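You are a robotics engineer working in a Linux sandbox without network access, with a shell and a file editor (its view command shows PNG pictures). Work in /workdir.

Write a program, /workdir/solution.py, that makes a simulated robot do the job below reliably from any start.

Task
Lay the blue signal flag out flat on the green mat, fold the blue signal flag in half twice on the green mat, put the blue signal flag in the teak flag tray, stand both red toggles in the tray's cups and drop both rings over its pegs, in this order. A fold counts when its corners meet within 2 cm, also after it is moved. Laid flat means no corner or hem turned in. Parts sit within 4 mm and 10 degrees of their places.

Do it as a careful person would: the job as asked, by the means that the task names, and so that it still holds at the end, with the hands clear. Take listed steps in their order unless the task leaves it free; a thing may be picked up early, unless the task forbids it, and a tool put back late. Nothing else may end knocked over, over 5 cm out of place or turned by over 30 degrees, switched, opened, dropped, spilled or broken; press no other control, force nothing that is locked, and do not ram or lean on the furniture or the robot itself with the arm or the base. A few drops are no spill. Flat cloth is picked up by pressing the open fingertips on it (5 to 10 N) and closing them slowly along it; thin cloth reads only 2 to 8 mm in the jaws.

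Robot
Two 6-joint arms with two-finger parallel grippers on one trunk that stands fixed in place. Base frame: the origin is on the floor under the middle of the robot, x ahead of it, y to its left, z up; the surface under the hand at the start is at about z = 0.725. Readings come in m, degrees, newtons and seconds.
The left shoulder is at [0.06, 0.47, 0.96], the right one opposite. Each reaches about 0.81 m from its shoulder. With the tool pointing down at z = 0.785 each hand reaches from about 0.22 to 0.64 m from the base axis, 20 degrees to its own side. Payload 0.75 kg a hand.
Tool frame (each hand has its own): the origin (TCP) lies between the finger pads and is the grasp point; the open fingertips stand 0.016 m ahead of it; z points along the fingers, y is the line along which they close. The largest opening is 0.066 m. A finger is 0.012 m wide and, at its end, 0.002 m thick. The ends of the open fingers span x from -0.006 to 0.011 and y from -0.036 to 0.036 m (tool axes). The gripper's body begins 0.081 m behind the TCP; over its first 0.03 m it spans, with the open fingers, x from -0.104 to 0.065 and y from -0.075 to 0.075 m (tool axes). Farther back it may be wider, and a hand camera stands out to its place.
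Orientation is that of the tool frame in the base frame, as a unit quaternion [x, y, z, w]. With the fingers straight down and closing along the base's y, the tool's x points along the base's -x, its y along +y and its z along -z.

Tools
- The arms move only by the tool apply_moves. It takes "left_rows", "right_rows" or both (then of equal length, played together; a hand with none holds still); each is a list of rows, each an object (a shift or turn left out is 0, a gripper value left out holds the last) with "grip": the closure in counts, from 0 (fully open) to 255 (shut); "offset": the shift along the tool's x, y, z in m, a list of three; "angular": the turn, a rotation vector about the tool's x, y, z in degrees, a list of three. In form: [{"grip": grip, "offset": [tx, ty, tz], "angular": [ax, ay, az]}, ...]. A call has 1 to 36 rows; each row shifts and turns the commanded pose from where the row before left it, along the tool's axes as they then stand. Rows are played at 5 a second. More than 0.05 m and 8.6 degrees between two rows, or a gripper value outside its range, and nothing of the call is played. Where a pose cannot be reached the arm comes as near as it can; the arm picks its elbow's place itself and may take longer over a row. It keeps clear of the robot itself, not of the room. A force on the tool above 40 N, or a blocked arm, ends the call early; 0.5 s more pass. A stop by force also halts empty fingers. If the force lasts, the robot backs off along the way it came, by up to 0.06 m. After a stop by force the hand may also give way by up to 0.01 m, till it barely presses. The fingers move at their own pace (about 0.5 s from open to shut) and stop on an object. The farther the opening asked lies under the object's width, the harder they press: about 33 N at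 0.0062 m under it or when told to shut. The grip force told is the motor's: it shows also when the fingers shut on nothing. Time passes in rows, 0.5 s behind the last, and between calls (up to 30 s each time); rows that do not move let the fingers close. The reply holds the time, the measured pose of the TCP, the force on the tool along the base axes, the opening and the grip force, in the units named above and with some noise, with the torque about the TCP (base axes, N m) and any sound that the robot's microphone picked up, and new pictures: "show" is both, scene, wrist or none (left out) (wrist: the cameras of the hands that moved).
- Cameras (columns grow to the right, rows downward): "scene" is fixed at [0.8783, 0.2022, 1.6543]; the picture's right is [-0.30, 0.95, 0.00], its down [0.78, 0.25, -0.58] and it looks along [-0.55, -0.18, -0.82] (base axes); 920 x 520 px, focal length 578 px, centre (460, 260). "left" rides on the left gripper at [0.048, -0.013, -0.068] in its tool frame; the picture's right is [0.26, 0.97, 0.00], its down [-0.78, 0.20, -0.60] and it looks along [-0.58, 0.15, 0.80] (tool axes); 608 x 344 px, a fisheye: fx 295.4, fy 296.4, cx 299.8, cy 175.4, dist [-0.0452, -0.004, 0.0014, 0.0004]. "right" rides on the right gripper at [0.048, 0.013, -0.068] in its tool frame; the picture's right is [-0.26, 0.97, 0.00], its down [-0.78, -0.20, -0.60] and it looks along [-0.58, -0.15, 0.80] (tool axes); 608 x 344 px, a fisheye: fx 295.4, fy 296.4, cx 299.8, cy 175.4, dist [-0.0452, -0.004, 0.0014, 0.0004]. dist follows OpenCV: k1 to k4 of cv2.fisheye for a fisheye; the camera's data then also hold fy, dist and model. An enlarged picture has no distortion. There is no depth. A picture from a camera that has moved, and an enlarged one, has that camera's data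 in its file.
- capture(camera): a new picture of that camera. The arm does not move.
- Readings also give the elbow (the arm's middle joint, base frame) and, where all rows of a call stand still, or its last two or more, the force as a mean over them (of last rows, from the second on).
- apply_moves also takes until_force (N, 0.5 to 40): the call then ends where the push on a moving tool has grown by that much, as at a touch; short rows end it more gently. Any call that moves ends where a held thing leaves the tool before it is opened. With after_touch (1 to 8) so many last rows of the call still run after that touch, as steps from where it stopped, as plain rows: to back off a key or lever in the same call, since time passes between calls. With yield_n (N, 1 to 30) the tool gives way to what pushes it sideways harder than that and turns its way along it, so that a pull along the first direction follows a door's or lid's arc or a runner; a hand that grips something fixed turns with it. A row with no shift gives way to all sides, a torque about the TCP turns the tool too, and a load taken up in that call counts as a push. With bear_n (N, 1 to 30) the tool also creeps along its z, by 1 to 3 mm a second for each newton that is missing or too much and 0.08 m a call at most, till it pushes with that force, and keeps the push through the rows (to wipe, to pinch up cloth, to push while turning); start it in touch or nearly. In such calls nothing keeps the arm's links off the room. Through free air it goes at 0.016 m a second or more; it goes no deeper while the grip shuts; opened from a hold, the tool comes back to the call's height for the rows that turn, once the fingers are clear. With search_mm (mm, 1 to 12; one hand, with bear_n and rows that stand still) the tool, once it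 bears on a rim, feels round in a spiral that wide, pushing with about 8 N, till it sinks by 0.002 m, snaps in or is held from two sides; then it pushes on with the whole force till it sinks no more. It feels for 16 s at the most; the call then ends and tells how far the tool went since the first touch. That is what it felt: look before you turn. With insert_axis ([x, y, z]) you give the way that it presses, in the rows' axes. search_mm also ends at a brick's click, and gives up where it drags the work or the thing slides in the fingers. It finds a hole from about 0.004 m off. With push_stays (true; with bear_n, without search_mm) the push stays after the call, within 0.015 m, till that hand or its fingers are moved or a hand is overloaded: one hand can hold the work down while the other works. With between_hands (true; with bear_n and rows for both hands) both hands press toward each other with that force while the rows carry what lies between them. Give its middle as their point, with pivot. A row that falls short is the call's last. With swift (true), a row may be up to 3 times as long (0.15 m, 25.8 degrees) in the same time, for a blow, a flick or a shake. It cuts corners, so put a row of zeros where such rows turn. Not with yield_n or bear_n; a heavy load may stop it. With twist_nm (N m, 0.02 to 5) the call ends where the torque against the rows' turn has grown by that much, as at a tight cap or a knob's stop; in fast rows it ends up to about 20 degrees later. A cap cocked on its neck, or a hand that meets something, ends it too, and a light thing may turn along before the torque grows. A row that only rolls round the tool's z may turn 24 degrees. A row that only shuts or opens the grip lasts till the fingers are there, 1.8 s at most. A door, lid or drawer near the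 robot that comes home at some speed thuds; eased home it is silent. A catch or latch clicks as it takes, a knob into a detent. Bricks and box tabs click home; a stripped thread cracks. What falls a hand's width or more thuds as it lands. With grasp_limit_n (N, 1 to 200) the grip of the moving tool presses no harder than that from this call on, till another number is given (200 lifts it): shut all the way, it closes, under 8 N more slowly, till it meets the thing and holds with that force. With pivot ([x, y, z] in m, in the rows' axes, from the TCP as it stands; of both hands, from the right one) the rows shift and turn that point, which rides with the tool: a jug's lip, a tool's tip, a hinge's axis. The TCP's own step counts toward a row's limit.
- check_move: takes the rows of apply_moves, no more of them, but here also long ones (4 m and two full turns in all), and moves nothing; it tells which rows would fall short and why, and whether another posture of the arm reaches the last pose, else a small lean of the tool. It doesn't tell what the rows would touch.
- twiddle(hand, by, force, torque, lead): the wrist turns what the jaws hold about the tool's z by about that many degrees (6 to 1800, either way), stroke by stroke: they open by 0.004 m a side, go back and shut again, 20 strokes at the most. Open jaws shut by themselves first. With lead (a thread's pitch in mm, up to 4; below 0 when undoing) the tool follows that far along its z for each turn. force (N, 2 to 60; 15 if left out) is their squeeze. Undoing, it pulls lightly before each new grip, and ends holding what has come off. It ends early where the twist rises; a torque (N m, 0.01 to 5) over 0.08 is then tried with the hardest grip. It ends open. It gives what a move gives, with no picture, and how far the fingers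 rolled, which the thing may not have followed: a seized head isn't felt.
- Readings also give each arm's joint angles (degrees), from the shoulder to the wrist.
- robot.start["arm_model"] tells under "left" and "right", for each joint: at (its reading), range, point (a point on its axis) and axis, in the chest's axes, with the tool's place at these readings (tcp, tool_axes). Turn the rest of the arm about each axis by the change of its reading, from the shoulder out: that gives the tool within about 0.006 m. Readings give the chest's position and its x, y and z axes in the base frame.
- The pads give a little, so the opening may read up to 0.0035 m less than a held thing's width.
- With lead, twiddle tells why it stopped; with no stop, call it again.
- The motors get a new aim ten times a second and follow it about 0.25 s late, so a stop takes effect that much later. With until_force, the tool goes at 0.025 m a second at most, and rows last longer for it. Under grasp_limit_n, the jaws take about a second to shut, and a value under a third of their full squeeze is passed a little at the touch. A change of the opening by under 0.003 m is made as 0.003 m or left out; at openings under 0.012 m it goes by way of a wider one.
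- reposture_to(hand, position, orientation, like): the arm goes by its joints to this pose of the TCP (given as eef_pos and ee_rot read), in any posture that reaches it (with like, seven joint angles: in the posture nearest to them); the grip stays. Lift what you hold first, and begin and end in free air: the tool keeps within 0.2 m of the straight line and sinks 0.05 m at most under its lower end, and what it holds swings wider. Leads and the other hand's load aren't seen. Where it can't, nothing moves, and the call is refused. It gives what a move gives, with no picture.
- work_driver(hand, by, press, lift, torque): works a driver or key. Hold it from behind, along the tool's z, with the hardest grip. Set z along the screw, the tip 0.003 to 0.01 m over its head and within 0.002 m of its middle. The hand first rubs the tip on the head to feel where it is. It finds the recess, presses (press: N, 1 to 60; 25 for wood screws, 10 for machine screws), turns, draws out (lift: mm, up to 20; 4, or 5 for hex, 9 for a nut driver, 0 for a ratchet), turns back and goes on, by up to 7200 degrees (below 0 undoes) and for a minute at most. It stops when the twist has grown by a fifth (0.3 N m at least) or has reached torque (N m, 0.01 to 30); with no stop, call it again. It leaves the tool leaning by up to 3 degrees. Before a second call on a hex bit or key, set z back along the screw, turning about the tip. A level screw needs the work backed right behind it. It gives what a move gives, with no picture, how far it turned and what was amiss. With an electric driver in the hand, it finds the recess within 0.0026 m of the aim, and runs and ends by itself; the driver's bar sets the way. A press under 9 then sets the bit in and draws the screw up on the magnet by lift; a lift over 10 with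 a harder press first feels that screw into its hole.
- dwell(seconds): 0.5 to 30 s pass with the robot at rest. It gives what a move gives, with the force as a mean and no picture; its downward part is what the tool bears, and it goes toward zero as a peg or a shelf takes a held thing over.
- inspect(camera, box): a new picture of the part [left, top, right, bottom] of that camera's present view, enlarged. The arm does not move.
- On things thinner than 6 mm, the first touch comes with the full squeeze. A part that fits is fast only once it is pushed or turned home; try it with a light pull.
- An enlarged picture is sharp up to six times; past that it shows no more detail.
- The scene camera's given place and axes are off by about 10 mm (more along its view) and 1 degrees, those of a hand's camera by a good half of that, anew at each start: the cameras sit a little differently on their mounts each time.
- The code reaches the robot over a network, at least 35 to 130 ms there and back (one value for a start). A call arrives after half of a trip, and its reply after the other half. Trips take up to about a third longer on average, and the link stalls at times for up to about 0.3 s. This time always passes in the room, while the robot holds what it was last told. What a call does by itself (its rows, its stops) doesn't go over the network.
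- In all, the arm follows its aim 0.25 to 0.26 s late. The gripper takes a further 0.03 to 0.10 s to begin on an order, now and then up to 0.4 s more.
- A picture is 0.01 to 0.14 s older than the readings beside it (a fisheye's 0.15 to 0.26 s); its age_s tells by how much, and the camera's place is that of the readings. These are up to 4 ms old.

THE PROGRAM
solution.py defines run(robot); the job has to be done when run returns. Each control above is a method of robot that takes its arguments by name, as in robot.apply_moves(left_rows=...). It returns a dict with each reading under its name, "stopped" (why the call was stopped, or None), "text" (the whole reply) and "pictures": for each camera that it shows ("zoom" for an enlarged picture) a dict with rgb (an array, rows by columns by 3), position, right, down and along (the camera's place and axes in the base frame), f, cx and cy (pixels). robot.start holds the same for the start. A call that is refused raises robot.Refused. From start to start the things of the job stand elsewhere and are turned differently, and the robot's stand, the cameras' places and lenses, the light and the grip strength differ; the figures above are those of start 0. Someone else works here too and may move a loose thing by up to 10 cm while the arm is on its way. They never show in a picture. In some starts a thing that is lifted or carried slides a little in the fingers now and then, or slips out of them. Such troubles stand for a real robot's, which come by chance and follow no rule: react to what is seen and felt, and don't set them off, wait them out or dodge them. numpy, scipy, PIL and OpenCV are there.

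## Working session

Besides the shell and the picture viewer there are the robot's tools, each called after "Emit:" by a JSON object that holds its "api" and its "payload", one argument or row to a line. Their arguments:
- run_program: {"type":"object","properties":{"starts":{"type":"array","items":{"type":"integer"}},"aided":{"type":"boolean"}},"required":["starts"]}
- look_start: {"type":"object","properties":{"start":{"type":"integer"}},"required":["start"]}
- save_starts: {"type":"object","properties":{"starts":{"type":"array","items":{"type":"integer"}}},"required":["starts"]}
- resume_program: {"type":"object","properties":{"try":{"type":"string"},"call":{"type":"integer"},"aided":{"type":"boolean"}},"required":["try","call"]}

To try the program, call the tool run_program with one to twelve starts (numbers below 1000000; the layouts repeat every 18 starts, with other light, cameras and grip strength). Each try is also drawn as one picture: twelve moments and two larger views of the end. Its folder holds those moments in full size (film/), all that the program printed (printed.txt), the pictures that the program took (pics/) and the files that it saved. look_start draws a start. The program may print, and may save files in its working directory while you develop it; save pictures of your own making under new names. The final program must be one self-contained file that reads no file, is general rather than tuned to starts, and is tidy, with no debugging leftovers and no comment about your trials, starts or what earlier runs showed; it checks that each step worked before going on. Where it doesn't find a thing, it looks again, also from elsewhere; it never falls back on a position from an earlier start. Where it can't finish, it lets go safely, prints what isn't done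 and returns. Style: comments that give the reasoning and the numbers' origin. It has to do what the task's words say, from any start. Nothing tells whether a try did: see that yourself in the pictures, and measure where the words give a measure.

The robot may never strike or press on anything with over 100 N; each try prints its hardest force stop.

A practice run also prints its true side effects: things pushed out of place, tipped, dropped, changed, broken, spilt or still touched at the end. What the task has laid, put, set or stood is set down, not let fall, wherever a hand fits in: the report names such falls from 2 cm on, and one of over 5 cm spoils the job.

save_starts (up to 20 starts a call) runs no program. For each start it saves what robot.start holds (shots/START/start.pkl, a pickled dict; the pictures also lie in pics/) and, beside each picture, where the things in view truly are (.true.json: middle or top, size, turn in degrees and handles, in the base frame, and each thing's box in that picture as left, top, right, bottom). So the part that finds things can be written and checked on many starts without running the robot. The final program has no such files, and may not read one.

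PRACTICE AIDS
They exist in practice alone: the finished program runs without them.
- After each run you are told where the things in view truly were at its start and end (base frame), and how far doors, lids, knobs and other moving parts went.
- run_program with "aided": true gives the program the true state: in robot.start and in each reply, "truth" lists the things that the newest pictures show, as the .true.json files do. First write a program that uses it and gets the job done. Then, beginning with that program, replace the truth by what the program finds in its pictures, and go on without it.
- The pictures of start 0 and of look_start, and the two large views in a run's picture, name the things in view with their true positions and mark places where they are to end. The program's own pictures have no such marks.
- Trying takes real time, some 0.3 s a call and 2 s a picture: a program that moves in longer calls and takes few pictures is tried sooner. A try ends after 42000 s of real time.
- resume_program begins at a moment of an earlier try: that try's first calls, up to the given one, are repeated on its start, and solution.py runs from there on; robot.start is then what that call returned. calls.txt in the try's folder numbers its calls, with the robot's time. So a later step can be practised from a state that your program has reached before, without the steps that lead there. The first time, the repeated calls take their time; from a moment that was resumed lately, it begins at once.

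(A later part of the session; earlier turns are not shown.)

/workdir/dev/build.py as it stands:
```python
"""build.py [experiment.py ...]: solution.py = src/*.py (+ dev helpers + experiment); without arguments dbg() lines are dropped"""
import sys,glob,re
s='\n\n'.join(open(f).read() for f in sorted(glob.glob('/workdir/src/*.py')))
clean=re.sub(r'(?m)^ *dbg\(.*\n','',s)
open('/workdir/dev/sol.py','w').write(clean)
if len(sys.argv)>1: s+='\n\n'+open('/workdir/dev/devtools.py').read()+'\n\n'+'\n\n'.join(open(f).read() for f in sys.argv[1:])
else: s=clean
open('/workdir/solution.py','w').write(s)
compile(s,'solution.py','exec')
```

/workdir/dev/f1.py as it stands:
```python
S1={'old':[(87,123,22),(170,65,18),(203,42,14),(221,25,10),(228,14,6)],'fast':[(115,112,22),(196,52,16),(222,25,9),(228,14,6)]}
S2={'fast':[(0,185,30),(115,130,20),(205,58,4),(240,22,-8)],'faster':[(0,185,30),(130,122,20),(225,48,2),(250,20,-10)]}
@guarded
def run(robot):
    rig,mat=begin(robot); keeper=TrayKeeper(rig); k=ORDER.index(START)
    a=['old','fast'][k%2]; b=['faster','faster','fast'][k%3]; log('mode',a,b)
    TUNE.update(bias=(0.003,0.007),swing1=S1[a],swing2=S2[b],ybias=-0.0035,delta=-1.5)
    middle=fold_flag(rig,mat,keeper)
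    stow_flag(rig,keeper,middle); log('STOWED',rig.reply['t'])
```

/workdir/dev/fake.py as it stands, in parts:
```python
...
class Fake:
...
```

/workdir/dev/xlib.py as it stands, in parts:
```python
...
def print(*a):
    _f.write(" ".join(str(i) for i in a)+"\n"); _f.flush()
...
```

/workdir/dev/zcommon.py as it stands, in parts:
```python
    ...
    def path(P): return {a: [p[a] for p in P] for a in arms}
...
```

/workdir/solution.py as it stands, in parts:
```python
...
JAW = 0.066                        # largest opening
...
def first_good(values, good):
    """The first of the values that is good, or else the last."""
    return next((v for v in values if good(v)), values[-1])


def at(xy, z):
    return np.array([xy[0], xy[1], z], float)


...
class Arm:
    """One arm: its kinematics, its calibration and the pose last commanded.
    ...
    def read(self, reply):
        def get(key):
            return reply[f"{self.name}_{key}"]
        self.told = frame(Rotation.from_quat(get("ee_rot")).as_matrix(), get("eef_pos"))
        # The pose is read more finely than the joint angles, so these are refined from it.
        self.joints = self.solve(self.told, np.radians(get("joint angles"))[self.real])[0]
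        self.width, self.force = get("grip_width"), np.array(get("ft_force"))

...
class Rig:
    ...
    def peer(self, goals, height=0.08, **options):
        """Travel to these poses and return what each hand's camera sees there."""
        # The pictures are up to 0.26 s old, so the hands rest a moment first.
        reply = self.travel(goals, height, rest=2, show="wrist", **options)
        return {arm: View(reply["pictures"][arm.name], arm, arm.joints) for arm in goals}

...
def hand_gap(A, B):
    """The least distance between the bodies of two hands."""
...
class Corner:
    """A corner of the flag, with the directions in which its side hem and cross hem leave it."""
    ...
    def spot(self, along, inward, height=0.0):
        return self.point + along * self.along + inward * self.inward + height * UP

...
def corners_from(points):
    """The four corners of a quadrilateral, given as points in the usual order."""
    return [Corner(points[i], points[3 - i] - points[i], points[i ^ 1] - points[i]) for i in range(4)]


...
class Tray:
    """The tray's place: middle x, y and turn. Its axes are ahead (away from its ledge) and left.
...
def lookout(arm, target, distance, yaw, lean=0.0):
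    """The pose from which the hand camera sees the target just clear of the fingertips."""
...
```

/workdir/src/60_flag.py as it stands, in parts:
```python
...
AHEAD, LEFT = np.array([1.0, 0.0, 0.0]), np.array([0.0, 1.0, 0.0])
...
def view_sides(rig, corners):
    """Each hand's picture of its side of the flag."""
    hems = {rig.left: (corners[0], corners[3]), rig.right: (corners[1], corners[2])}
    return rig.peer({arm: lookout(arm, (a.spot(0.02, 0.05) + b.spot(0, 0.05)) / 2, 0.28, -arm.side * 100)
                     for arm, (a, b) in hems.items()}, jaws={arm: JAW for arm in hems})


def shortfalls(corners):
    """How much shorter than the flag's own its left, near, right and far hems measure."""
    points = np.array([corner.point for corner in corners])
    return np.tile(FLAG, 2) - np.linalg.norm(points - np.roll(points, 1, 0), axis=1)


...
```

```bash
cd /workdir; python3 - <<'EOF'
p='/workdir/src/60_flag.py'; s=open(p).read()
a=s.index("    return rig.peer({arm: lookout(arm, (a.spot(0.02"); b=s.index("def shortfalls")
s=s[:a]+'''
    def poses(apart):
        return {arm: lookout(arm, (a.spot(0.02, 0.05) + b.spot(0, 0.05)) / 2 + apart * arm.side * LEFT,
                             0.28, -arm.side * 100) for arm, (a, b) in hems.items()}
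    # Over a flag that is bunched up, the two hands would meet.
    apart = first_good(np.arange(0, 0.16, 0.01), lambda apart: hand_gap(*poses(apart).values()) > 0.03)
    return rig.peer(poses(apart), jaws={arm: JAW for arm in hems})


'''+s[b:]
open(p,'w').write(s)
EOF
python3 dev/build.py dev/f1.py; python3 dev/lint.py
cat > dev/dry7.py <<'EOF'
import sys,os; st=int(sys.argv[1]); d=f'/tmp/fake_start{st}'; os.makedirs(d,exist_ok=True); os.chdir(d); sys.path[:0]=['/workdir','/workdir/dev']
import solution as S, numpy as np
from fake import Fake
f=Fake(st); f.S=S; f.arms={h:S.Arm(h,f.start) for h in('left','right')}
for a in f.arms.values(): a.felt=0
f.start['stopped']=f.r['stopped']=None
S.STIFFNESS=S.STIFFNESS*1e4; S.STICTION=S.STICTION*1e-3; S.bear=lambda *a:None
y=float(sys.argv[2])
S.choose_place=lambda rig,mat: np.array([0.27,y])
def lf(rig,mat,place):
    c=S.corners_from([S.at([0.42+w[0]*0.15,y+w[1]*0.189],0.725) for w in S.DIAGONALS]); S.view_sides(rig,c); return c
S.lay_flat=lf
class K:
    def __init__(s,r): s.tray=S.Tray([0.4,y-0.38,0.2])
    def find(s): return s.tray
    def make_room(s,*a): pass
S.TrayKeeper=K
S.Corner.seen=lambda s,*a,**k:s; S.Corner.upper=lambda s,v:None
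ff=S.folded_flag
def folded(rig,m):
    try: ff(rig,m)
    except S.Trouble: pass
    return np.array([[m[0]+a,m[1]+b,0.737] for a in np.arange(-.07,.07,.005) for b in np.arange(-.09,.09,.005)])
S.folded_flag=folded
S.Arm.width=property(lambda s:0.002,lambda s,v:None)
S.run(f); print(''.join(l for l in open('log.txt') if not l.startswith(('Q ','P ','PINCH','     stroke','   V'))))
EOF
python3 dev/dry7.py 216 0; python3 dev/dry7.py 228 0.075;  python3 dev/dry7.py 230 -0.06
```

```text
mode old faster
   aim l[-0.   0.   1.2] r[-0.  -0.   1.2]
   aim2 r [-0.  -0.   0.5] 0.0 vs truth y -8 yaw 0.2
   bundle [390, -72] [140, 175] 0 inside 0.0
   bundle [423, -368] [140, 175] 0 inside 1.0
STOWED 72.10000000000021

mode fast faster
   aim l[-0.1  0.   1.2] r[-0.  -0.   1.2]
   aim2 l [-0.   0.   0.5] -0.0 vs truth y -35 yaw 0.2
   bundle [383, 71] [175, 140] 0 inside 0.0
   bundle [423, -293] [140, 175] 0 inside 1.0
STOWED 74.50000000000024

mode old faster
   aim l[-0.   0.   1.2] r[-0.1 -0.   1.2]
   aim2 r [-0.  -0.1  0.5] 0.0 vs truth y 31 yaw 0.2
   bundle [390, -72] [140, 175] 0 inside 0.0
   bundle [423, -428] [175, 140] 0 inside 1.0
STOWED 73.90000000000023
```

Emit:
{"api": "run_program", "payload": {
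  "starts": [216,217,218,219,220,221,222,223,224,228,230,232],
  "aided": true
}}

```text
start 216: the program ran to its end; ended at 120 s after 87 calls; force stops 0; side effects: none; picture: runs/044_start216/film.png
truly, at the start (base frame, m): blue signal flag middle [0.416, 0.02, 0.732], its own corners [[0.277, 0.141, 0.725], [0.268, -0.113, 0.736], [0.568, -0.105, 0.725], [0.572, 0.09, 0.727]], 63% lying open; green mat top [0.415, 0.005, 0.725], turned -90.0 degrees; teak flag tray inside top [0.408, -0.359, 0.731], turned -66.0 degrees; teak flag tray middle [0.385, -0.369, 0.741], turned -66.0 degrees; flag toggle middle [0.268, 0.445, 0.747], turned 27.0 degrees; halyard ring middle [0.282, 0.4, 0.735], turned -65.0 degrees; flag toggle middle [0.329, 0.341, 0.756], turned -42.0 degrees; halyard ring middle [0.374, 0.336, 0.737], turned -177.0 degrees; toggle board middle [0.314, 0.325, 0.733], turned -98.0 degrees
truly, at the end (base frame, m): blue signal flag middle [0.429, -0.458, 0.736], its own corners [[0.424, -0.345, 0.737], [0.405, -0.363, 0.733], [0.489, -0.364, 0.732], [0.433, -0.354, 0.744]], 22% lying open; green mat top [0.415, 0.005, 0.725], turned -90.0 degrees; teak flag tray inside top [0.428, -0.428, 0.731], turned -66.0 degrees; teak flag tray middle [0.405, -0.438, 0.741], turned -66.0 degrees; flag toggle middle [0.268, 0.445, 0.747], turned 27.0 degrees; halyard ring middle [0.282, 0.4, 0.735], turned -65.0 degrees; flag toggle middle [0.329, 0.341, 0.756], turned -42.0 degrees; halyard ring middle [0.374, 0.336, 0.737], turned -177.0 degrees; toggle board middle [0.314, 0.325, 0.733], turned -98.0 degrees

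start 217: the program ran to its end; ended at 132 s after 88 calls; force stops 0; side effects: none; picture: runs/044_start217/film.png
truly, at the start (base frame, m): blue signal flag middle [0.466, -0.03, 0.732], its own corners [[0.327, 0.091, 0.725], [0.318, -0.163, 0.736], [0.618, -0.155, 0.725], [0.622, 0.04, 0.727]], 63% lying open; green mat top [0.465, -0.045, 0.725], turned -90.0 degrees; teak flag tray inside top [0.512, -0.373, 0.731], turned -96.0 degrees; teak flag tray middle [0.487, -0.371, 0.741], turned -96.0 degrees; flag toggle middle [0.302, 0.32, 0.734], turned 84.0 degrees; halyard ring middle [0.382, 0.382, 0.728], turned -20.0 degrees; flag toggle middle [0.498, 0.3, 0.734], turned -92.0 degrees; halyard ring middle [0.351, 0.215, 0.737], turned 100.0 degrees; toggle board middle [0.394, 0.277, 0.733], turned -94.0 degrees
truly, at the end (base frame, m): blue signal flag middle [0.505, -0.455, 0.737], its own corners [[0.569, -0.363, 0.739], [0.567, -0.372, 0.734], [0.594, -0.397, 0.732], [0.561, -0.374, 0.745]], 20% lying open; green mat top [0.465, -0.045, 0.725], turned -90.0 degrees; teak flag tray inside top [0.517, -0.431, 0.731], turned -96.0 degrees; teak flag tray middle [0.492, -0.428, 0.741], turned -96.0 degrees; flag toggle middle [0.302, 0.32, 0.734], turned 84.0 degrees; halyard ring middle [0.382, 0.382, 0.728], turned -20.0 degrees; flag toggle middle [0.498, 0.3, 0.734], turned -92.0 degrees; halyard ring middle [0.351, 0.215, 0.737], turned 100.0 degrees; toggle board middle [0.394, 0.277, 0.733], turned -94.0 degrees

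start 218: the program ran to its end; ended at 130 s after 92 calls; force stops 0; side effects: none; picture: runs/044_start218/film.png
truly, at the start (base frame, m): blue signal flag middle [0.416, 0.07, 0.732], its own corners [[0.277, 0.191, 0.725], [0.268, -0.063, 0.736], [0.568, -0.055, 0.725], [0.572, 0.14, 0.727]], 63% lying open; green mat top [0.415, 0.055, 0.725], turned -90.0 degrees; teak flag tray inside top [0.47, -0.278, 0.731], turned -106.0 degrees; teak flag tray middle [0.446, -0.271, 0.741], turned -106.0 degrees; flag toggle middle [0.272, 0.475, 0.747], turned -56.0 degrees; halyard ring middle [0.261, 0.421, 0.728], turned -168.0 degrees; flag toggle middle [0.381, 0.326, 0.756], turned -105.0 degrees; halyard ring middle [0.289, 0.363, 0.737], turned -153.0 degrees; toggle board middle [0.35, 0.385, 0.733], turned -90.0 degrees
truly, at the end (base frame, m): blue signal flag middle [0.456, -0.443, 0.738], its own corners [[0.545, -0.368, 0.735], [0.514, -0.364, 0.731], [0.548, -0.402, 0.732], [0.538, -0.372, 0.742]], 20% lying open; green mat top [0.415, 0.055, 0.725], turned -90.0 degrees; teak flag tray inside top [0.466, -0.42, 0.731], turned -105.0 degrees; teak flag tray middle [0.442, -0.413, 0.741], turned -105.0 degrees; flag toggle middle [0.272, 0.475, 0.747], turned -56.0 degrees; halyard ring middle [0.261, 0.421, 0.728], turned -168.0 degrees; flag toggle middle [0.381, 0.326, 0.756], turned -105.0 degrees; halyard ring middle [0.289, 0.363, 0.737], turned -153.0 degrees; toggle board middle [0.35, 0.385, 0.733], turned -90.0 degrees

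start 219: the program ran to its end; ended at 143 s after 101 calls; force stops 0; side effects: none; picture: runs/044_start219/film.png
truly, at the start (base frame, m): blue signal flag middle [0.416, -0.03, 0.732], its own corners [[0.277, 0.091, 0.725], [0.268, -0.163, 0.736], [0.568, -0.155, 0.725], [0.572, 0.04, 0.727]], 63% lying open; green mat top [0.415, -0.045, 0.725], turned -90.0 degrees; teak flag tray inside top [0.394, -0.436, 0.731], turned -101.0 degrees; teak flag tray middle [0.369, -0.431, 0.741], turned -101.0 degrees; flag toggle middle [0.297, 0.31, 0.734], turned -86.0 degrees; halyard ring middle [0.353, 0.386, 0.728], turned -95.0 degrees; flag toggle middle [0.429, 0.309, 0.756], turned 125.0 degrees; halyard ring middle [0.327, 0.241, 0.737], turned 90.0 degrees; toggle board middle [0.389, 0.27, 0.733], turned -91.0 degrees
truly, at the end (base frame, m): blue signal flag middle [0.421, -0.469, 0.736], its own corners [[0.503, -0.394, 0.738], [0.513, -0.413, 0.731], [0.509, -0.405, 0.731], [0.495, -0.398, 0.746]], 22% lying open; green mat top [0.415, -0.045, 0.725], turned -90.0 degrees; teak flag tray inside top [0.433, -0.447, 0.731], turned -100.0 degrees; teak flag tray middle [0.408, -0.443, 0.741], turned -100.0 degrees; flag toggle middle [0.297, 0.31, 0.734], turned -86.0 degrees; halyard ring middle [0.353, 0.386, 0.728], turned -95.0 degrees; flag toggle middle [0.429, 0.309, 0.756], turned 125.0 degrees; halyard ring middle [0.327, 0.241, 0.737], turned 90.0 degrees; toggle board middle [0.389, 0.27, 0.733], turned -91.0 degrees

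start 220: the program ran to its end; ended at 131 s after 86 calls; force stops 0; side effects: none; picture: runs/044_start220/film.png
truly, at the start (base frame, m): blue signal flag middle [0.416, -0.03, 0.732], its own corners [[0.277, 0.091, 0.725], [0.268, -0.163, 0.736], [0.568, -0.155, 0.725], [0.572, 0.04, 0.727]], 63% lying open; green mat top [0.415, -0.045, 0.725], turned -90.0 degrees; teak flag tray inside top [0.422, -0.342, 0.731], turned -88.0 degrees; teak flag tray middle [0.397, -0.343, 0.741], turned -88.0 degrees; flag toggle middle [0.364, 0.338, 0.756], turned -177.0 degrees; halyard ring middle [0.373, 0.386, 0.728], turned -152.0 degrees; flag toggle middle [0.33, 0.276, 0.756], turned 63.0 degrees; halyard ring middle [0.31, 0.213, 0.737], turned 137.0 degrees; toggle board middle [0.345, 0.278, 0.733], turned -84.0 degrees
truly, at the end (base frame, m): blue signal flag middle [0.416, -0.441, 0.736], its own corners [[0.483, -0.359, 0.739], [0.492, -0.365, 0.736], [0.495, -0.367, 0.731], [0.472, -0.361, 0.747]], 19% lying open; green mat top [0.415, -0.045, 0.725], turned -90.0 degrees; teak flag tray inside top [0.422, -0.418, 0.731], turned -88.0 degrees; teak flag tray middle [0.397, -0.418, 0.741], turned -88.0 degrees; flag toggle middle [0.364, 0.338, 0.756], turned -177.0 degrees; halyard ring middle [0.373, 0.386, 0.728], turned -152.0 degrees; flag toggle middle [0.33, 0.276, 0.756], turned 63.0 degrees; halyard ring middle [0.31, 0.213, 0.737], turned 137.0 degrees; toggle board middle [0.345, 0.278, 0.733], turned -84.0 degrees

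start 221: the program ran to its end; ended at 136 s after 89 calls; force stops 0; side effects: none; picture: runs/044_start221/film.png
truly, at the start (base frame, m): blue signal flag middle [0.416, -0.03, 0.732], its own corners [[0.277, 0.091, 0.725], [0.268, -0.163, 0.736], [0.568, -0.155, 0.725], [0.572, 0.04, 0.727]], 63% lying open; green mat top [0.415, -0.045, 0.725], turned -90.0 degrees; teak flag tray inside top [0.41, -0.312, 0.731], turned -85.0 degrees; teak flag tray middle [0.385, -0.314, 0.741], turned -85.0 degrees; flag toggle middle [0.276, 0.396, 0.747], turned 141.0 degrees; halyard ring middle [0.334, 0.378, 0.728], turned -102.0 degrees; flag toggle middle [0.368, 0.281, 0.756], turned 175.0 degrees; halyard ring middle [0.416, 0.356, 0.734], turned -18.0 degrees; toggle board middle [0.35, 0.285, 0.733], turned -90.0 degrees
truly, at the end (base frame, m): blue signal flag middle [0.404, -0.442, 0.737], its own corners [[0.43, -0.335, 0.735], [0.403, -0.34, 0.734], [0.488, -0.37, 0.733], [0.436, -0.342, 0.744]], 22% lying open; green mat top [0.415, -0.045, 0.725], turned -90.0 degrees; teak flag tray inside top [0.413, -0.413, 0.731], turned -85.0 degrees; teak flag tray middle [0.388, -0.415, 0.741], turned -85.0 degrees; flag toggle middle [0.276, 0.396, 0.747], turned 141.0 degrees; halyard ring middle [0.334, 0.378, 0.728], turned -102.0 degrees; flag toggle middle [0.368, 0.281, 0.756], turned 175.0 degrees; halyard ring middle [0.416, 0.356, 0.734], turned -18.0 degrees; toggle board middle [0.35, 0.285, 0.733], turned -90.0 degrees

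start 222: the program ran to its end; ended at 128 s after 87 calls; force stops 0; side effects: none; picture: runs/044_start222/film.png
truly, at the start (base frame, m): blue signal flag middle [0.416, -0.03, 0.732], its own corners [[0.277, 0.091, 0.725], [0.268, -0.163, 0.736], [0.568, -0.155, 0.725], [0.572, 0.04, 0.727]], 63% lying open; green mat top [0.415, -0.045, 0.725], turned -90.0 degrees; teak flag tray inside top [0.438, -0.355, 0.731], turned -107.0 degrees; teak flag tray middle [0.414, -0.348, 0.741], turned -107.0 degrees; flag toggle middle [0.255, 0.336, 0.734], turned 96.0 degrees; halyard ring middle [0.384, 0.367, 0.728], turned 154.0 degrees; flag toggle middle [0.446, 0.286, 0.734], turned 96.0 degrees; halyard ring middle [0.39, 0.223, 0.737], turned 133.0 degrees; toggle board middle [0.35, 0.285, 0.733], turned -90.0 degrees
truly, at the end (base frame, m): blue signal flag middle [0.423, -0.481, 0.736], its own corners [[0.505, -0.398, 0.734], [0.503, -0.423, 0.732], [0.514, -0.436, 0.732], [0.498, -0.406, 0.749]], 22% lying open; green mat top [0.415, -0.045, 0.725], turned -90.0 degrees; teak flag tray inside top [0.438, -0.459, 0.731], turned -107.0 degrees; teak flag tray middle [0.414, -0.451, 0.741], turned -107.0 degrees; flag toggle middle [0.255, 0.336, 0.734], turned 96.0 degrees; halyard ring middle [0.384, 0.367, 0.728], turned 154.0 degrees; flag toggle middle [0.446, 0.286, 0.734], turned 96.0 degrees; halyard ring middle [0.39, 0.223, 0.737], turned 133.0 degrees; toggle board middle [0.35, 0.285, 0.733], turned -90.0 degrees

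start 223: the program ran to its end; ended at 127 s after 87 calls; force stops 0; side effects: none; picture: runs/044_start223/film.png
truly, at the start (base frame, m): blue signal flag middle [0.416, 0.07, 0.733], its own corners [[0.277, 0.192, 0.725], [0.267, -0.061, 0.735], [0.565, -0.05, 0.743], [0.572, 0.14, 0.727]], 62% lying open; green mat top [0.415, 0.055, 0.725], turned -90.0 degrees; teak flag tray inside top [0.468, -0.207, 0.731], turned -70.0 degrees; teak flag tray middle [0.445, -0.216, 0.741], turned -70.0 degrees; flag toggle middle [0.323, 0.516, 0.747], turned -12.0 degrees; halyard ring middle [0.268, 0.481, 0.728], turned -68.0 degrees; flag toggle middle [0.355, 0.326, 0.756], turned 142.0 degrees; halyard ring middle [0.403, 0.383, 0.737], turned -159.0 degrees; toggle board middle [0.352, 0.358, 0.733], turned -88.0 degrees
truly, at the end (base frame, m): blue signal flag middle [0.484, -0.397, 0.737], its own corners [[0.494, -0.286, 0.733], [0.535, -0.31, 0.733], [0.546, -0.313, 0.732], [0.49, -0.296, 0.746]], 21% lying open; green mat top [0.415, 0.055, 0.725], turned -90.0 degrees; teak flag tray inside top [0.477, -0.372, 0.731], turned -70.0 degrees; teak flag tray middle [0.454, -0.381, 0.741], turned -70.0 degrees; flag toggle middle [0.323, 0.516, 0.747], turned -12.0 degrees; halyard ring middle [0.268, 0.481, 0.728], turned -68.0 degrees; flag toggle middle [0.355, 0.326, 0.756], turned 142.0 degrees; halyard ring middle [0.403, 0.383, 0.737], turned -159.0 degrees; toggle board middle [0.352, 0.358, 0.733], turned -88.0 degrees

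start 224: the program ran to its end; ended at 134 s after 90 calls; force stops 0; side effects: none; picture: runs/044_start224/film.png
truly, at the start (base frame, m): blue signal flag middle [0.416, -0.03, 0.732], its own corners [[0.277, 0.091, 0.725], [0.268, -0.163, 0.736], [0.568, -0.155, 0.725], [0.572, 0.04, 0.727]], 63% lying open; green mat top [0.415, -0.045, 0.725], turned -90.0 degrees; teak flag tray inside top [0.459, -0.347, 0.731], turned -100.0 degrees; teak flag tray middle [0.434, -0.343, 0.741], turned -100.0 degrees; flag toggle middle [0.34, 0.346, 0.756], turned -167.0 degrees; halyard ring middle [0.254, 0.368, 0.728], turned -29.0 degrees; flag toggle middle [0.36, 0.224, 0.756], turned -50.0 degrees; halyard ring middle [0.286, 0.218, 0.735], turned -90.0 degrees; toggle board middle [0.35, 0.285, 0.733], turned -90.0 degrees
truly, at the end (base frame, m): blue signal flag middle [0.449, -0.468, 0.737], its own corners [[0.54, -0.402, 0.735], [0.536, -0.412, 0.732], [0.538, -0.421, 0.731], [0.52, -0.4, 0.744]], 19% lying open; green mat top [0.415, -0.045, 0.725], turned -90.0 degrees; teak flag tray inside top [0.459, -0.44, 0.731], turned -100.0 degrees; teak flag tray middle [0.434, -0.436, 0.741], turned -100.0 degrees; flag toggle middle [0.34, 0.346, 0.756], turned -167.0 degrees; halyard ring middle [0.254, 0.368, 0.728], turned -29.0 degrees; flag toggle middle [0.36, 0.224, 0.756], turned -50.0 degrees; halyard ring middle [0.286, 0.218, 0.735], turned -90.0 degrees; toggle board middle [0.35, 0.285, 0.733], turned -90.0 degrees

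start 228: the program ran to its end; ended at 136 s after 87 calls; force stops 0; side effects: none; picture: runs/044_start228/film.png
truly, at the start (base frame, m): blue signal flag middle [0.416, 0.12, 0.732], its own corners [[0.277, 0.241, 0.725], [0.268, -0.013, 0.736], [0.568, -0.005, 0.725], [0.572, 0.19, 0.727]], 63% lying open; green mat top [0.415, 0.105, 0.725], turned -90.0 degrees; teak flag tray inside top [0.432, -0.278, 0.731], turned -93.0 degrees; teak flag tray middle [0.407, -0.277, 0.741], turned -93.0 degrees; flag toggle middle [0.259, 0.498, 0.747], turned 37.0 degrees; halyard ring middle [0.362, 0.527, 0.728], turned -75.0 degrees; flag toggle middle [0.326, 0.372, 0.756], turned 173.0 degrees; halyard ring middle [0.32, 0.439, 0.737], turned 144.0 degrees; toggle board middle [0.35, 0.435, 0.733], turned -90.0 degrees
truly, at the end (base frame, m): blue signal flag middle [0.418, -0.368, 0.737], its own corners [[0.471, -0.273, 0.736], [0.478, -0.285, 0.731], [0.502, -0.308, 0.732], [0.464, -0.279, 0.745]], 19% lying open; green mat top [0.415, 0.105, 0.725], turned -90.0 degrees; teak flag tray inside top [0.431, -0.338, 0.731], turned -93.0 degrees; teak flag tray middle [0.406, -0.336, 0.741], turned -93.0 degrees; flag toggle middle [0.259, 0.498, 0.747], turned 37.0 degrees; halyard ring middle [0.362, 0.527, 0.728], turned -75.0 degrees; flag toggle middle [0.326, 0.372, 0.756], turned 173.0 degrees; halyard ring middle [0.32, 0.439, 0.737], turned 144.0 degrees; toggle board middle [0.35, 0.435, 0.733], turned -90.0 degrees

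start 230: the program ran to its end; ended at 128 s after 87 calls; force stops 0; side effects: none; picture: runs/044_start230/film.png
truly, at the start (base frame, m): blue signal flag middle [0.466, -0.08, 0.732], its own corners [[0.327, 0.041, 0.725], [0.318, -0.213, 0.736], [0.618, -0.205, 0.725], [0.622, -0.01, 0.727]], 63% lying open; green mat top [0.465, -0.095, 0.725], turned -90.0 degrees; teak flag tray inside top [0.493, -0.411, 0.731], turned -72.0 degrees; teak flag tray middle [0.469, -0.418, 0.741], turned -72.0 degrees; flag toggle middle [0.437, 0.36, 0.747], turned -60.0 degrees; halyard ring middle [0.351, 0.316, 0.728], turned 21.0 degrees; flag toggle middle [0.305, 0.219, 0.734], turned 82.0 degrees; halyard ring middle [0.39, 0.246, 0.741], turned 167.0 degrees; toggle board middle [0.4, 0.235, 0.733], turned -90.0 degrees
truly, at the end (base frame, m): blue signal flag middle [0.485, -0.457, 0.74], its own corners [[0.427, -0.356, 0.738], [0.442, -0.39, 0.731], [0.589, -0.403, 0.747], [0.506, -0.375, 0.734]], 22% lying open; green mat top [0.465, -0.095, 0.725], turned -90.0 degrees; teak flag tray inside top [0.487, -0.452, 0.731], turned -73.0 degrees; teak flag tray middle [0.463, -0.459, 0.741], turned -73.0 degrees; flag toggle middle [0.437, 0.36, 0.747], turned -60.0 degrees; halyard ring middle [0.351, 0.316, 0.728], turned 21.0 degrees; flag toggle middle [0.305, 0.219, 0.734], turned 82.0 degrees; halyard ring middle [0.39, 0.246, 0.741], turned 167.0 degrees; toggle board middle [0.4, 0.235, 0.733], turned -90.0 degrees

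start 232: the program ran to its end; ended at 132 s after 86 calls; force stops 0; side effects: none; picture: runs/044_start232/film.png
truly, at the start (base frame, m): blue signal flag middle [0.416, 0.12, 0.732], its own corners [[0.277, 0.241, 0.725], [0.268, -0.013, 0.736], [0.568, -0.005, 0.725], [0.572, 0.19, 0.727]], 63% lying open; green mat top [0.415, 0.105, 0.725], turned -90.0 degrees; teak flag tray inside top [0.39, -0.242, 0.731], turned -84.0 degrees; teak flag tray middle [0.365, -0.245, 0.741], turned -84.0 degrees; flag toggle middle [0.323, 0.539, 0.747], turned 119.0 degrees; halyard ring middle [0.299, 0.465, 0.742], turned 133.0 degrees; flag toggle middle [0.326, 0.34, 0.734], turned 2.0 degrees; halyard ring middle [0.318, 0.403, 0.744], turned -90.0 degrees; toggle board middle [0.35, 0.435, 0.733], turned -90.0 degrees
truly, at the end (base frame, m): blue signal flag middle [0.393, -0.367, 0.739], its own corners [[0.355, -0.261, 0.735], [0.366, -0.272, 0.731], [0.443, -0.272, 0.739], [0.379, -0.266, 0.743]], 20% lying open; green mat top [0.415, 0.105, 0.725], turned -90.0 degrees; teak flag tray inside top [0.414, -0.337, 0.731], turned -83.0 degrees; teak flag tray middle [0.389, -0.34, 0.741], turned -83.0 degrees; flag toggle middle [0.323, 0.539, 0.747], turned 119.0 degrees; halyard ring middle [0.299, 0.465, 0.742], turned 133.0 degrees; flag toggle middle [0.326, 0.34, 0.734], turned 2.0 degrees; halyard ring middle [0.318, 0.403, 0.744], turned -90.0 degrees; toggle board middle [0.35, 0.435, 0.733], turned -90.0 degrees
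```

```bash
cd /workdir; ls; ls runs | tail -15; wc -l src/*.py; cat dev/f1.py
```

```text
dev
pics
runs
shots
solution.py
src
src_old
src_old2
src_old3
start0
043_start217
043_start221
043_start230
044_start216
044_start217
044_start218
044_start219
044_start220
044_start221
044_start222
044_start223
044_start224
044_start228
044_start230
044_start232
   18 src/00_head.py
  229 src/10_geom.py
  276 src/20_arm.py
   37 src/25_clear.py
  187 src/30_calib.py
  112 src/40_touch.py
  115 src/45_flag_sight.py
   93 src/46_tray_sight.py
  169 src/47_part_sight.py
   93 src/50_tray.py
  113 src/60_flag.py
  213 src/65_fold.py
  253 src/70_parts.py
 1908 total
S1={'old':[(87,123,22),(170,65,18),(203,42,14),(221,25,10),(228,14,6)],'fast':[(115,112,22),(196,52,16),(222,25,9),(228,14,6)]}
S2={'fast':[(0,185,30),(115,130,20),(205,58,4),(240,22,-8)],'faster':[(0,185,30),(130,122,20),(225,48,2),(250,20,-10)]}
@guarded
def run(robot):
    rig,mat=begin(robot); keeper=TrayKeeper(rig); k=ORDER.index(START)
    a=['old','fast'][k%2]; b=['faster','faster','fast'][k%3]; log('mode',a,b)
    TUNE.update(bias=(0.003,0.007),swing1=S1[a],swing2=S2[b],ybias=-0.0035,delta=-1.5)
    middle=fold_flag(rig,mat,keeper)
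    stow_flag(rig,keeper,middle); log('STOWED',rig.reply['t'])
```

```bash
cd /workdir; cat src/65_fold.py
```

```text
# ---------------------------------------------------------------- folding the flag

# Both folds are made alike: the middle line is pinched up, the two halves hang down
# side by side, and a quick swing lays them down trailing behind the hand. So the
# corners meet by symmetry, and no fingertip has to part one thin layer from another.

FOLD_LINE = 0.33       # where the first fold is laid down: the hands stay clear of the platform


def swing(rig, rows):
    """Play one pose a row, fast enough for the hanging cloth to trail as it lands."""
    rig.run({arm: arm.line(poses, [1] * len(poses)) for arm, poses in rows.items()}, swift=True, free=False)


def release(rig, poses):
    """Lower the fold to these poses, open a little and draw the fingers off it along their length."""
    rig.move(poses, 0.06)
    rig.hold(list(poses), 2, jaws={arm: 0.015 for arm in poses})
    rig.move({arm: shifted(T, -0.045 * T[:3, 2]) for arm, T in poses.items()}, 0.08)


def first_fold(rig, corners, place):
    """Double the flat flag, far hem on near hem. Tells whether the hands kept their hold."""
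    arms, opening, force, goals = rig.arms, 0.044, 9.0, {}
    # The second fold turns the right side over, which pushes its upper layer 15 mm
    # forward; so the pinch there is made farther on.
    for arm, near, far, bias in zip(arms, corners, corners[::-1], TUNE['bias']):
        along = unit(far.point - near.point)
        inward = -arm.side * np.cross(UP, along)
        goals[arm] = tips_at((near.point + far.point) / 2 + 0.016 * inward + bias * along,
                             attitude(bearing(inward), 5))
    rig.travel(lifted(goals, 0.04), 0.05, jaws={arm: opening for arm in arms})
    press(rig, goals, force, {arm: opening for arm in arms}, 0.006)
    dbg('aim', rig, goals)
    pinch(rig, goals, force, opening)
    dbg('pinched', rig)
    taken = {arm: arm.pose for arm in arms}
    span = min(np.linalg.norm(tips_of(taken[rig.left]) - tips_of(taken[rig.right])) + 0.003, FLAG[1] - 0.034)
    hang = (FLAG[0] - opening) / 2
    start = FOLD_LINE + 0.13 + hang

    def hands(x, height, tilt):
        return {arm: tips_at([x, place[1] + arm.side * span / 2, TABLE + height],
                             tilted(attitude(-arm.side * 90, 5), -AHEAD, tilt)) for arm in arms}

    def by_arm(steps):
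        return {arm: [step[arm] for step in steps] for arm in arms}

    rig.run({arm: [arm.joints] for arm in arms}, push={arm: -UP for arm in arms})
    if has_cloth(arms):
        x = np.mean([tips_of(T)[0] for T in taken.values()])
        rig.move(by_arm([lifted(taken, 0.03), hands(x, hang + 0.03, 0), hands(start, hang + 0.03, 25)]), 0.12, rest=3)
    if not has_cloth(arms):
        release(rig, lifted(taken, 0.012))
        return False
    swing(rig, by_arm([hands(start - way / 1000, height / 1000, tilt) for way, height, tilt in TUNE['swing1']]))
    release(rig, hands(FOLD_LINE, 0.006, -22))
    return True


def view_layers(rig, corners):
    """The doubled flag's two open corners from close by, and where the upper ones lie inside them."""
    views = rig.peer({arm: tips_at(c.spot(0.015, 0.0, 0.062), attitude(bearing(c.inward), 12))
                      for arm, c in corners.items()}, 0.05, jaws={arm: JAW for arm in corners})
    seen, gaps = {}, {}
    for arm, corner in corners.items():
        seen[arm] = corner = corner.seen(views[arm], lengths=(0.08, 0.07))
        dbg('keep', rig, 'layers', views[arm])
        if corner is None:
            return None, None
        zoom = rig.close_up(arm, views[arm], [corner.spot(s, d) for s in (-0.01, 0.06) for d in (-0.01, 0.03)])
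        dbg('keep', rig, 'layersz', zoom)
        gaps[arm] = corner.upper(zoom)
        dbg('upper', rig, arm, corner, gaps[arm])
    return seen, gaps


def second_fold(rig, mat, left, right):
    """Double the flag again, given the points of its open corners. Returns where the fold lies, or None."""
    arm, other = (rig.right, rig.left) if mat.place[1] < 0.02 else (rig.left, rig.right)
    opening, force, yaw = 0.065, 10.0, bearing(left - right) - 90
    # The half that lands below comes out longer and a little askew, which the pinch makes up for.
    spot = (left + right) / 2 - 0.06 * heading(yaw) + TUNE['ybias'] * LEFT
    yaw += TUNE['delta']
    lean = first_good(range(0, 30, 2), lambda lean: all(
        arm.stretch(tips_at(spot + [0, -way, 0.05], attitude(yaw, lean))) < REACH - 0.005 for way in (0, 0.03)))
    aim = goal = tips_at(spot, attitude(yaw, lean))
    rig.travel({other: resting_place(other), arm: shifted(goal, UP * 0.05)}, 0.07, jaws={arm: opening})
    for attempt in range(3):
        press(rig, {arm: aim}, force, {arm: opening}, 0.012)
        # A miss across the flag counts twice at its corners.
        miss = (tips_of(arm.pose) - spot) * [1, 1, 0]
        dbg('aim2', rig, arm, goal)
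        if abs(miss[1]) < 0.002 or attempt == 2:
            break
        aim = shifted(aim, -0.6 * miss)
        let_up(rig, [arm])
    gather(rig, arm, goal, force, opening)
    taken, end = arm.pose, mat.place[1] - 0.105 if arm is rig.left else -0.14

    def hand(xy, height, yaw, tilt, lean=0.0):
        def pose(give):
            return tips_at(at(xy, TABLE + height), tilted(attitude(yaw, lean), -LEFT, tilt - arm.side * give))
        return pose(first_good(range(0, 50, 2), lambda give: arm.stretch(pose(give)) < REACH - 0.01))

    x = min(mat.place[0] - 0.02, 0.40)
    rows = [hand([x, end + 0.275 - way / 1000], height / 1000, 0, tilt) for way, height, tilt in TUNE['swing2']]
    rig.run({arm: [arm.joints]}, push={arm: -UP})
    if has_cloth([arm]):
        rig.move({arm: [hand(tips_of(taken), height, yaw, 0, share * lean)
                        for height, share in ((0.02, 1), (0.09, 1), (0.15, 0.5), (0.2, 0))]}, 0.08, rest=2)
        dbg('shape', rig, 'hang')
    if has_cloth([arm]):
        rig.move({arm: [shifted(rows[0], UP * 0.01), rows[0]]}, 0.09, rest=4)
    if not has_cloth([arm]):
        release(rig, {arm: shifted(arm.pose, UP * 0.01)})
        return None
    swing(rig, {arm: rows[1:]})
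    release(rig, {arm: hand([x, end], 0.008, 0, -22)})
    dbg('shape', rig, 'FOLD2')
    return np.array([x - 0.01, end + 0.07, TABLE])


def fold_flag(rig, mat, keeper):
    """Lay the flag flat and fold it twice; returns where the folded flag lies."""
    retire(rig, rig.arms)
    place = choose_place(rig, mat)
    for _ in range(4):
        keeper.find()
        keeper.make_room(0.32, place[1] - FLAG[1] / 2 - 0.012)
        if first_fold(rig, lay_flat(rig, mat, place), place):
            break
    else:
        raise Trouble("the flag slips from the fingers")
    dbg('pairs', rig, 'FOLD1')
    # The roll of the fold takes up some cloth, so the open hems lie 117 mm beyond the fingers.
    outline = corners_from([at([FOLD_LINE + 0.049, place[1]] + way[:2] * [0.068, FLAG[1] / 2], TABLE)
                            for way in DIAGONALS])
    for _ in range(6):
        ends, gaps = view_layers(rig, {rig.left: outline[3], rig.right: outline[2]})
        if ends and abs(np.linalg.norm(ends[rig.left].point - ends[rig.right].point) - FLAG[1]) < 0.012:
            middle = second_fold(rig, mat, *(ends[arm].point for arm in rig.arms))
            if middle is not None:
                return middle
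        # A ruck is drawn out as it was from the flat flag; both layers go with the fingertips.
        rucked, _ = survey(rig, mat, outline)
        if rucked:
            spread(rig, rucked, [FOLD_LINE - 0.019, place[1]], 0.08)
    raise Trouble("the second fold does not come about")


# ---------------------------------------------------------------- putting the flag into the tray

def folded_flag(rig, middle):
    """The points that the folded flag covers, as the right hand sees them about here."""
    arm = rig.right
    for turned in (0, 50):
        view = rig.peer({arm: lookout(arm, middle, 0.28, turned, -5), rig.left: resting_place(rig.left)},
                        jaws={arm: JAW})[arm]
        dbg('keep', rig, 'bundle', view)
        plan = Plan(view, middle, 0.24, TABLE + 0.012, 0.002)
        parts = blobs(closed(opened(is_blue(smooth(plan.rgb)), 1) & view.shows(plan.points), 3), 1500)
        if parts:
            return plan.points[parts[0]]
    raise Trouble("the folded flag is not to be found")


def scoop(rig, edge, yaw):
    """Take all layers at the second fold: one fingertip holds them down, the other slides under."""
    arm, opening, force, across = rig.right, 0.056, 6.0, heading(yaw + 90)
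    spot = edge + across * (opening / 2 - 0.012)
    lean = first_good(range(0, 40, 2), lambda lean: arm.stretch(
        tips_at(spot + UP * 0.05 + across * opening / 2, attitude(yaw, lean))) < REACH - 0.005)
    goal = dipped(tips_at(spot, attitude(yaw, lean)), -across, 0.0007, opening)
    rig.travel({arm: shifted(goal, UP * 0.06)}, 0.07, jaws={arm: opening})
    press(rig, {arm: goal}, force, {arm: opening}, 0.025)
    stroke(rig, {arm: goal}, force, {arm: [[opening]]})
    rig.move({arm: tips_at(tips_of(arm.pose) + across * (opening - 0.005) / 2, goal[:3, :3])}, 0.016,
             push={arm: -force * UP}, jaws={arm: 0}, rest=2)
    rig.run({arm: [arm.joints]}, push={arm: -UP})
    dbg('shape', rig, 'scooped')
    return has_cloth([arm])


def stow_flag(rig, keeper, middle):
    """Draw the folded flag by its fold over the tray's left wall, till all of it lies inside."""
    arm = rig.right
    for _ in range(5):
        tray = keeper.find()
        cloth = folded_flag(rig, middle)
        middle = at(cloth.mean(0), TABLE)
        inside = np.abs(apply(inverse(tray.pose), cloth) - Tray.INSIDE)[:, :2] < Tray.HALF_INSIDE + 0.003
        (x, y), size, angle = cv2.minAreaRect(cloth[:, :2].astype(np.float32))
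        yaw = wrapped(angle, 90)
        dbg('log', 'bundle', mm([x, y]), mm(size), round(yaw), 'inside', inside.all(1).mean().round(3))
        dbg('shape', rig, 'seen')
        if inside.all(1).mean() > 0.99:
            return
        own = (cloth - [x, y, 0]) @ turn(UP * np.radians(yaw))
        edge = at([x, y], TABLE) + heading(yaw + 90) * own[np.abs(own[:, 0]) < 0.015, 1].min()
        if np.all(np.abs(apply(inverse(tray.pose), edge) - Tray.INSIDE)[:2] < Tray.HALF_INSIDE):
            edge[2] += Tray.FLOOR
        if scoop(rig, edge, yaw):
            # Left of the tray's middle, height, and how far the hand leans the way it goes.
            steps = [(0.16, 0.07, 20), (0.06, 0.055, 20), (-0.07, 0.035, 5), (-0.07, 0.016, 0)]
            now = apply(inverse(tray.pose), tips_of(arm.pose))[1]
            path = [tips_at(tray.world([Tray.INSIDE[0], min(left, now), height]),
                            tilted(attitude(tray.yaw), -tray.pose[:3, 1], tilt)) for left, height, tilt in steps]
            rig.move({arm: [shifted(arm.pose, UP * 0.03)] + path}, 0.1)
            dbg('shape', rig, 'in')
            middle = at(tips_of(arm.pose), TABLE) + 0.08 * tray.pose[:3, 1]
        rig.hold([arm], 2, jaws={arm: 0.024})
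    raise Trouble("the flag does not go into the tray")
```

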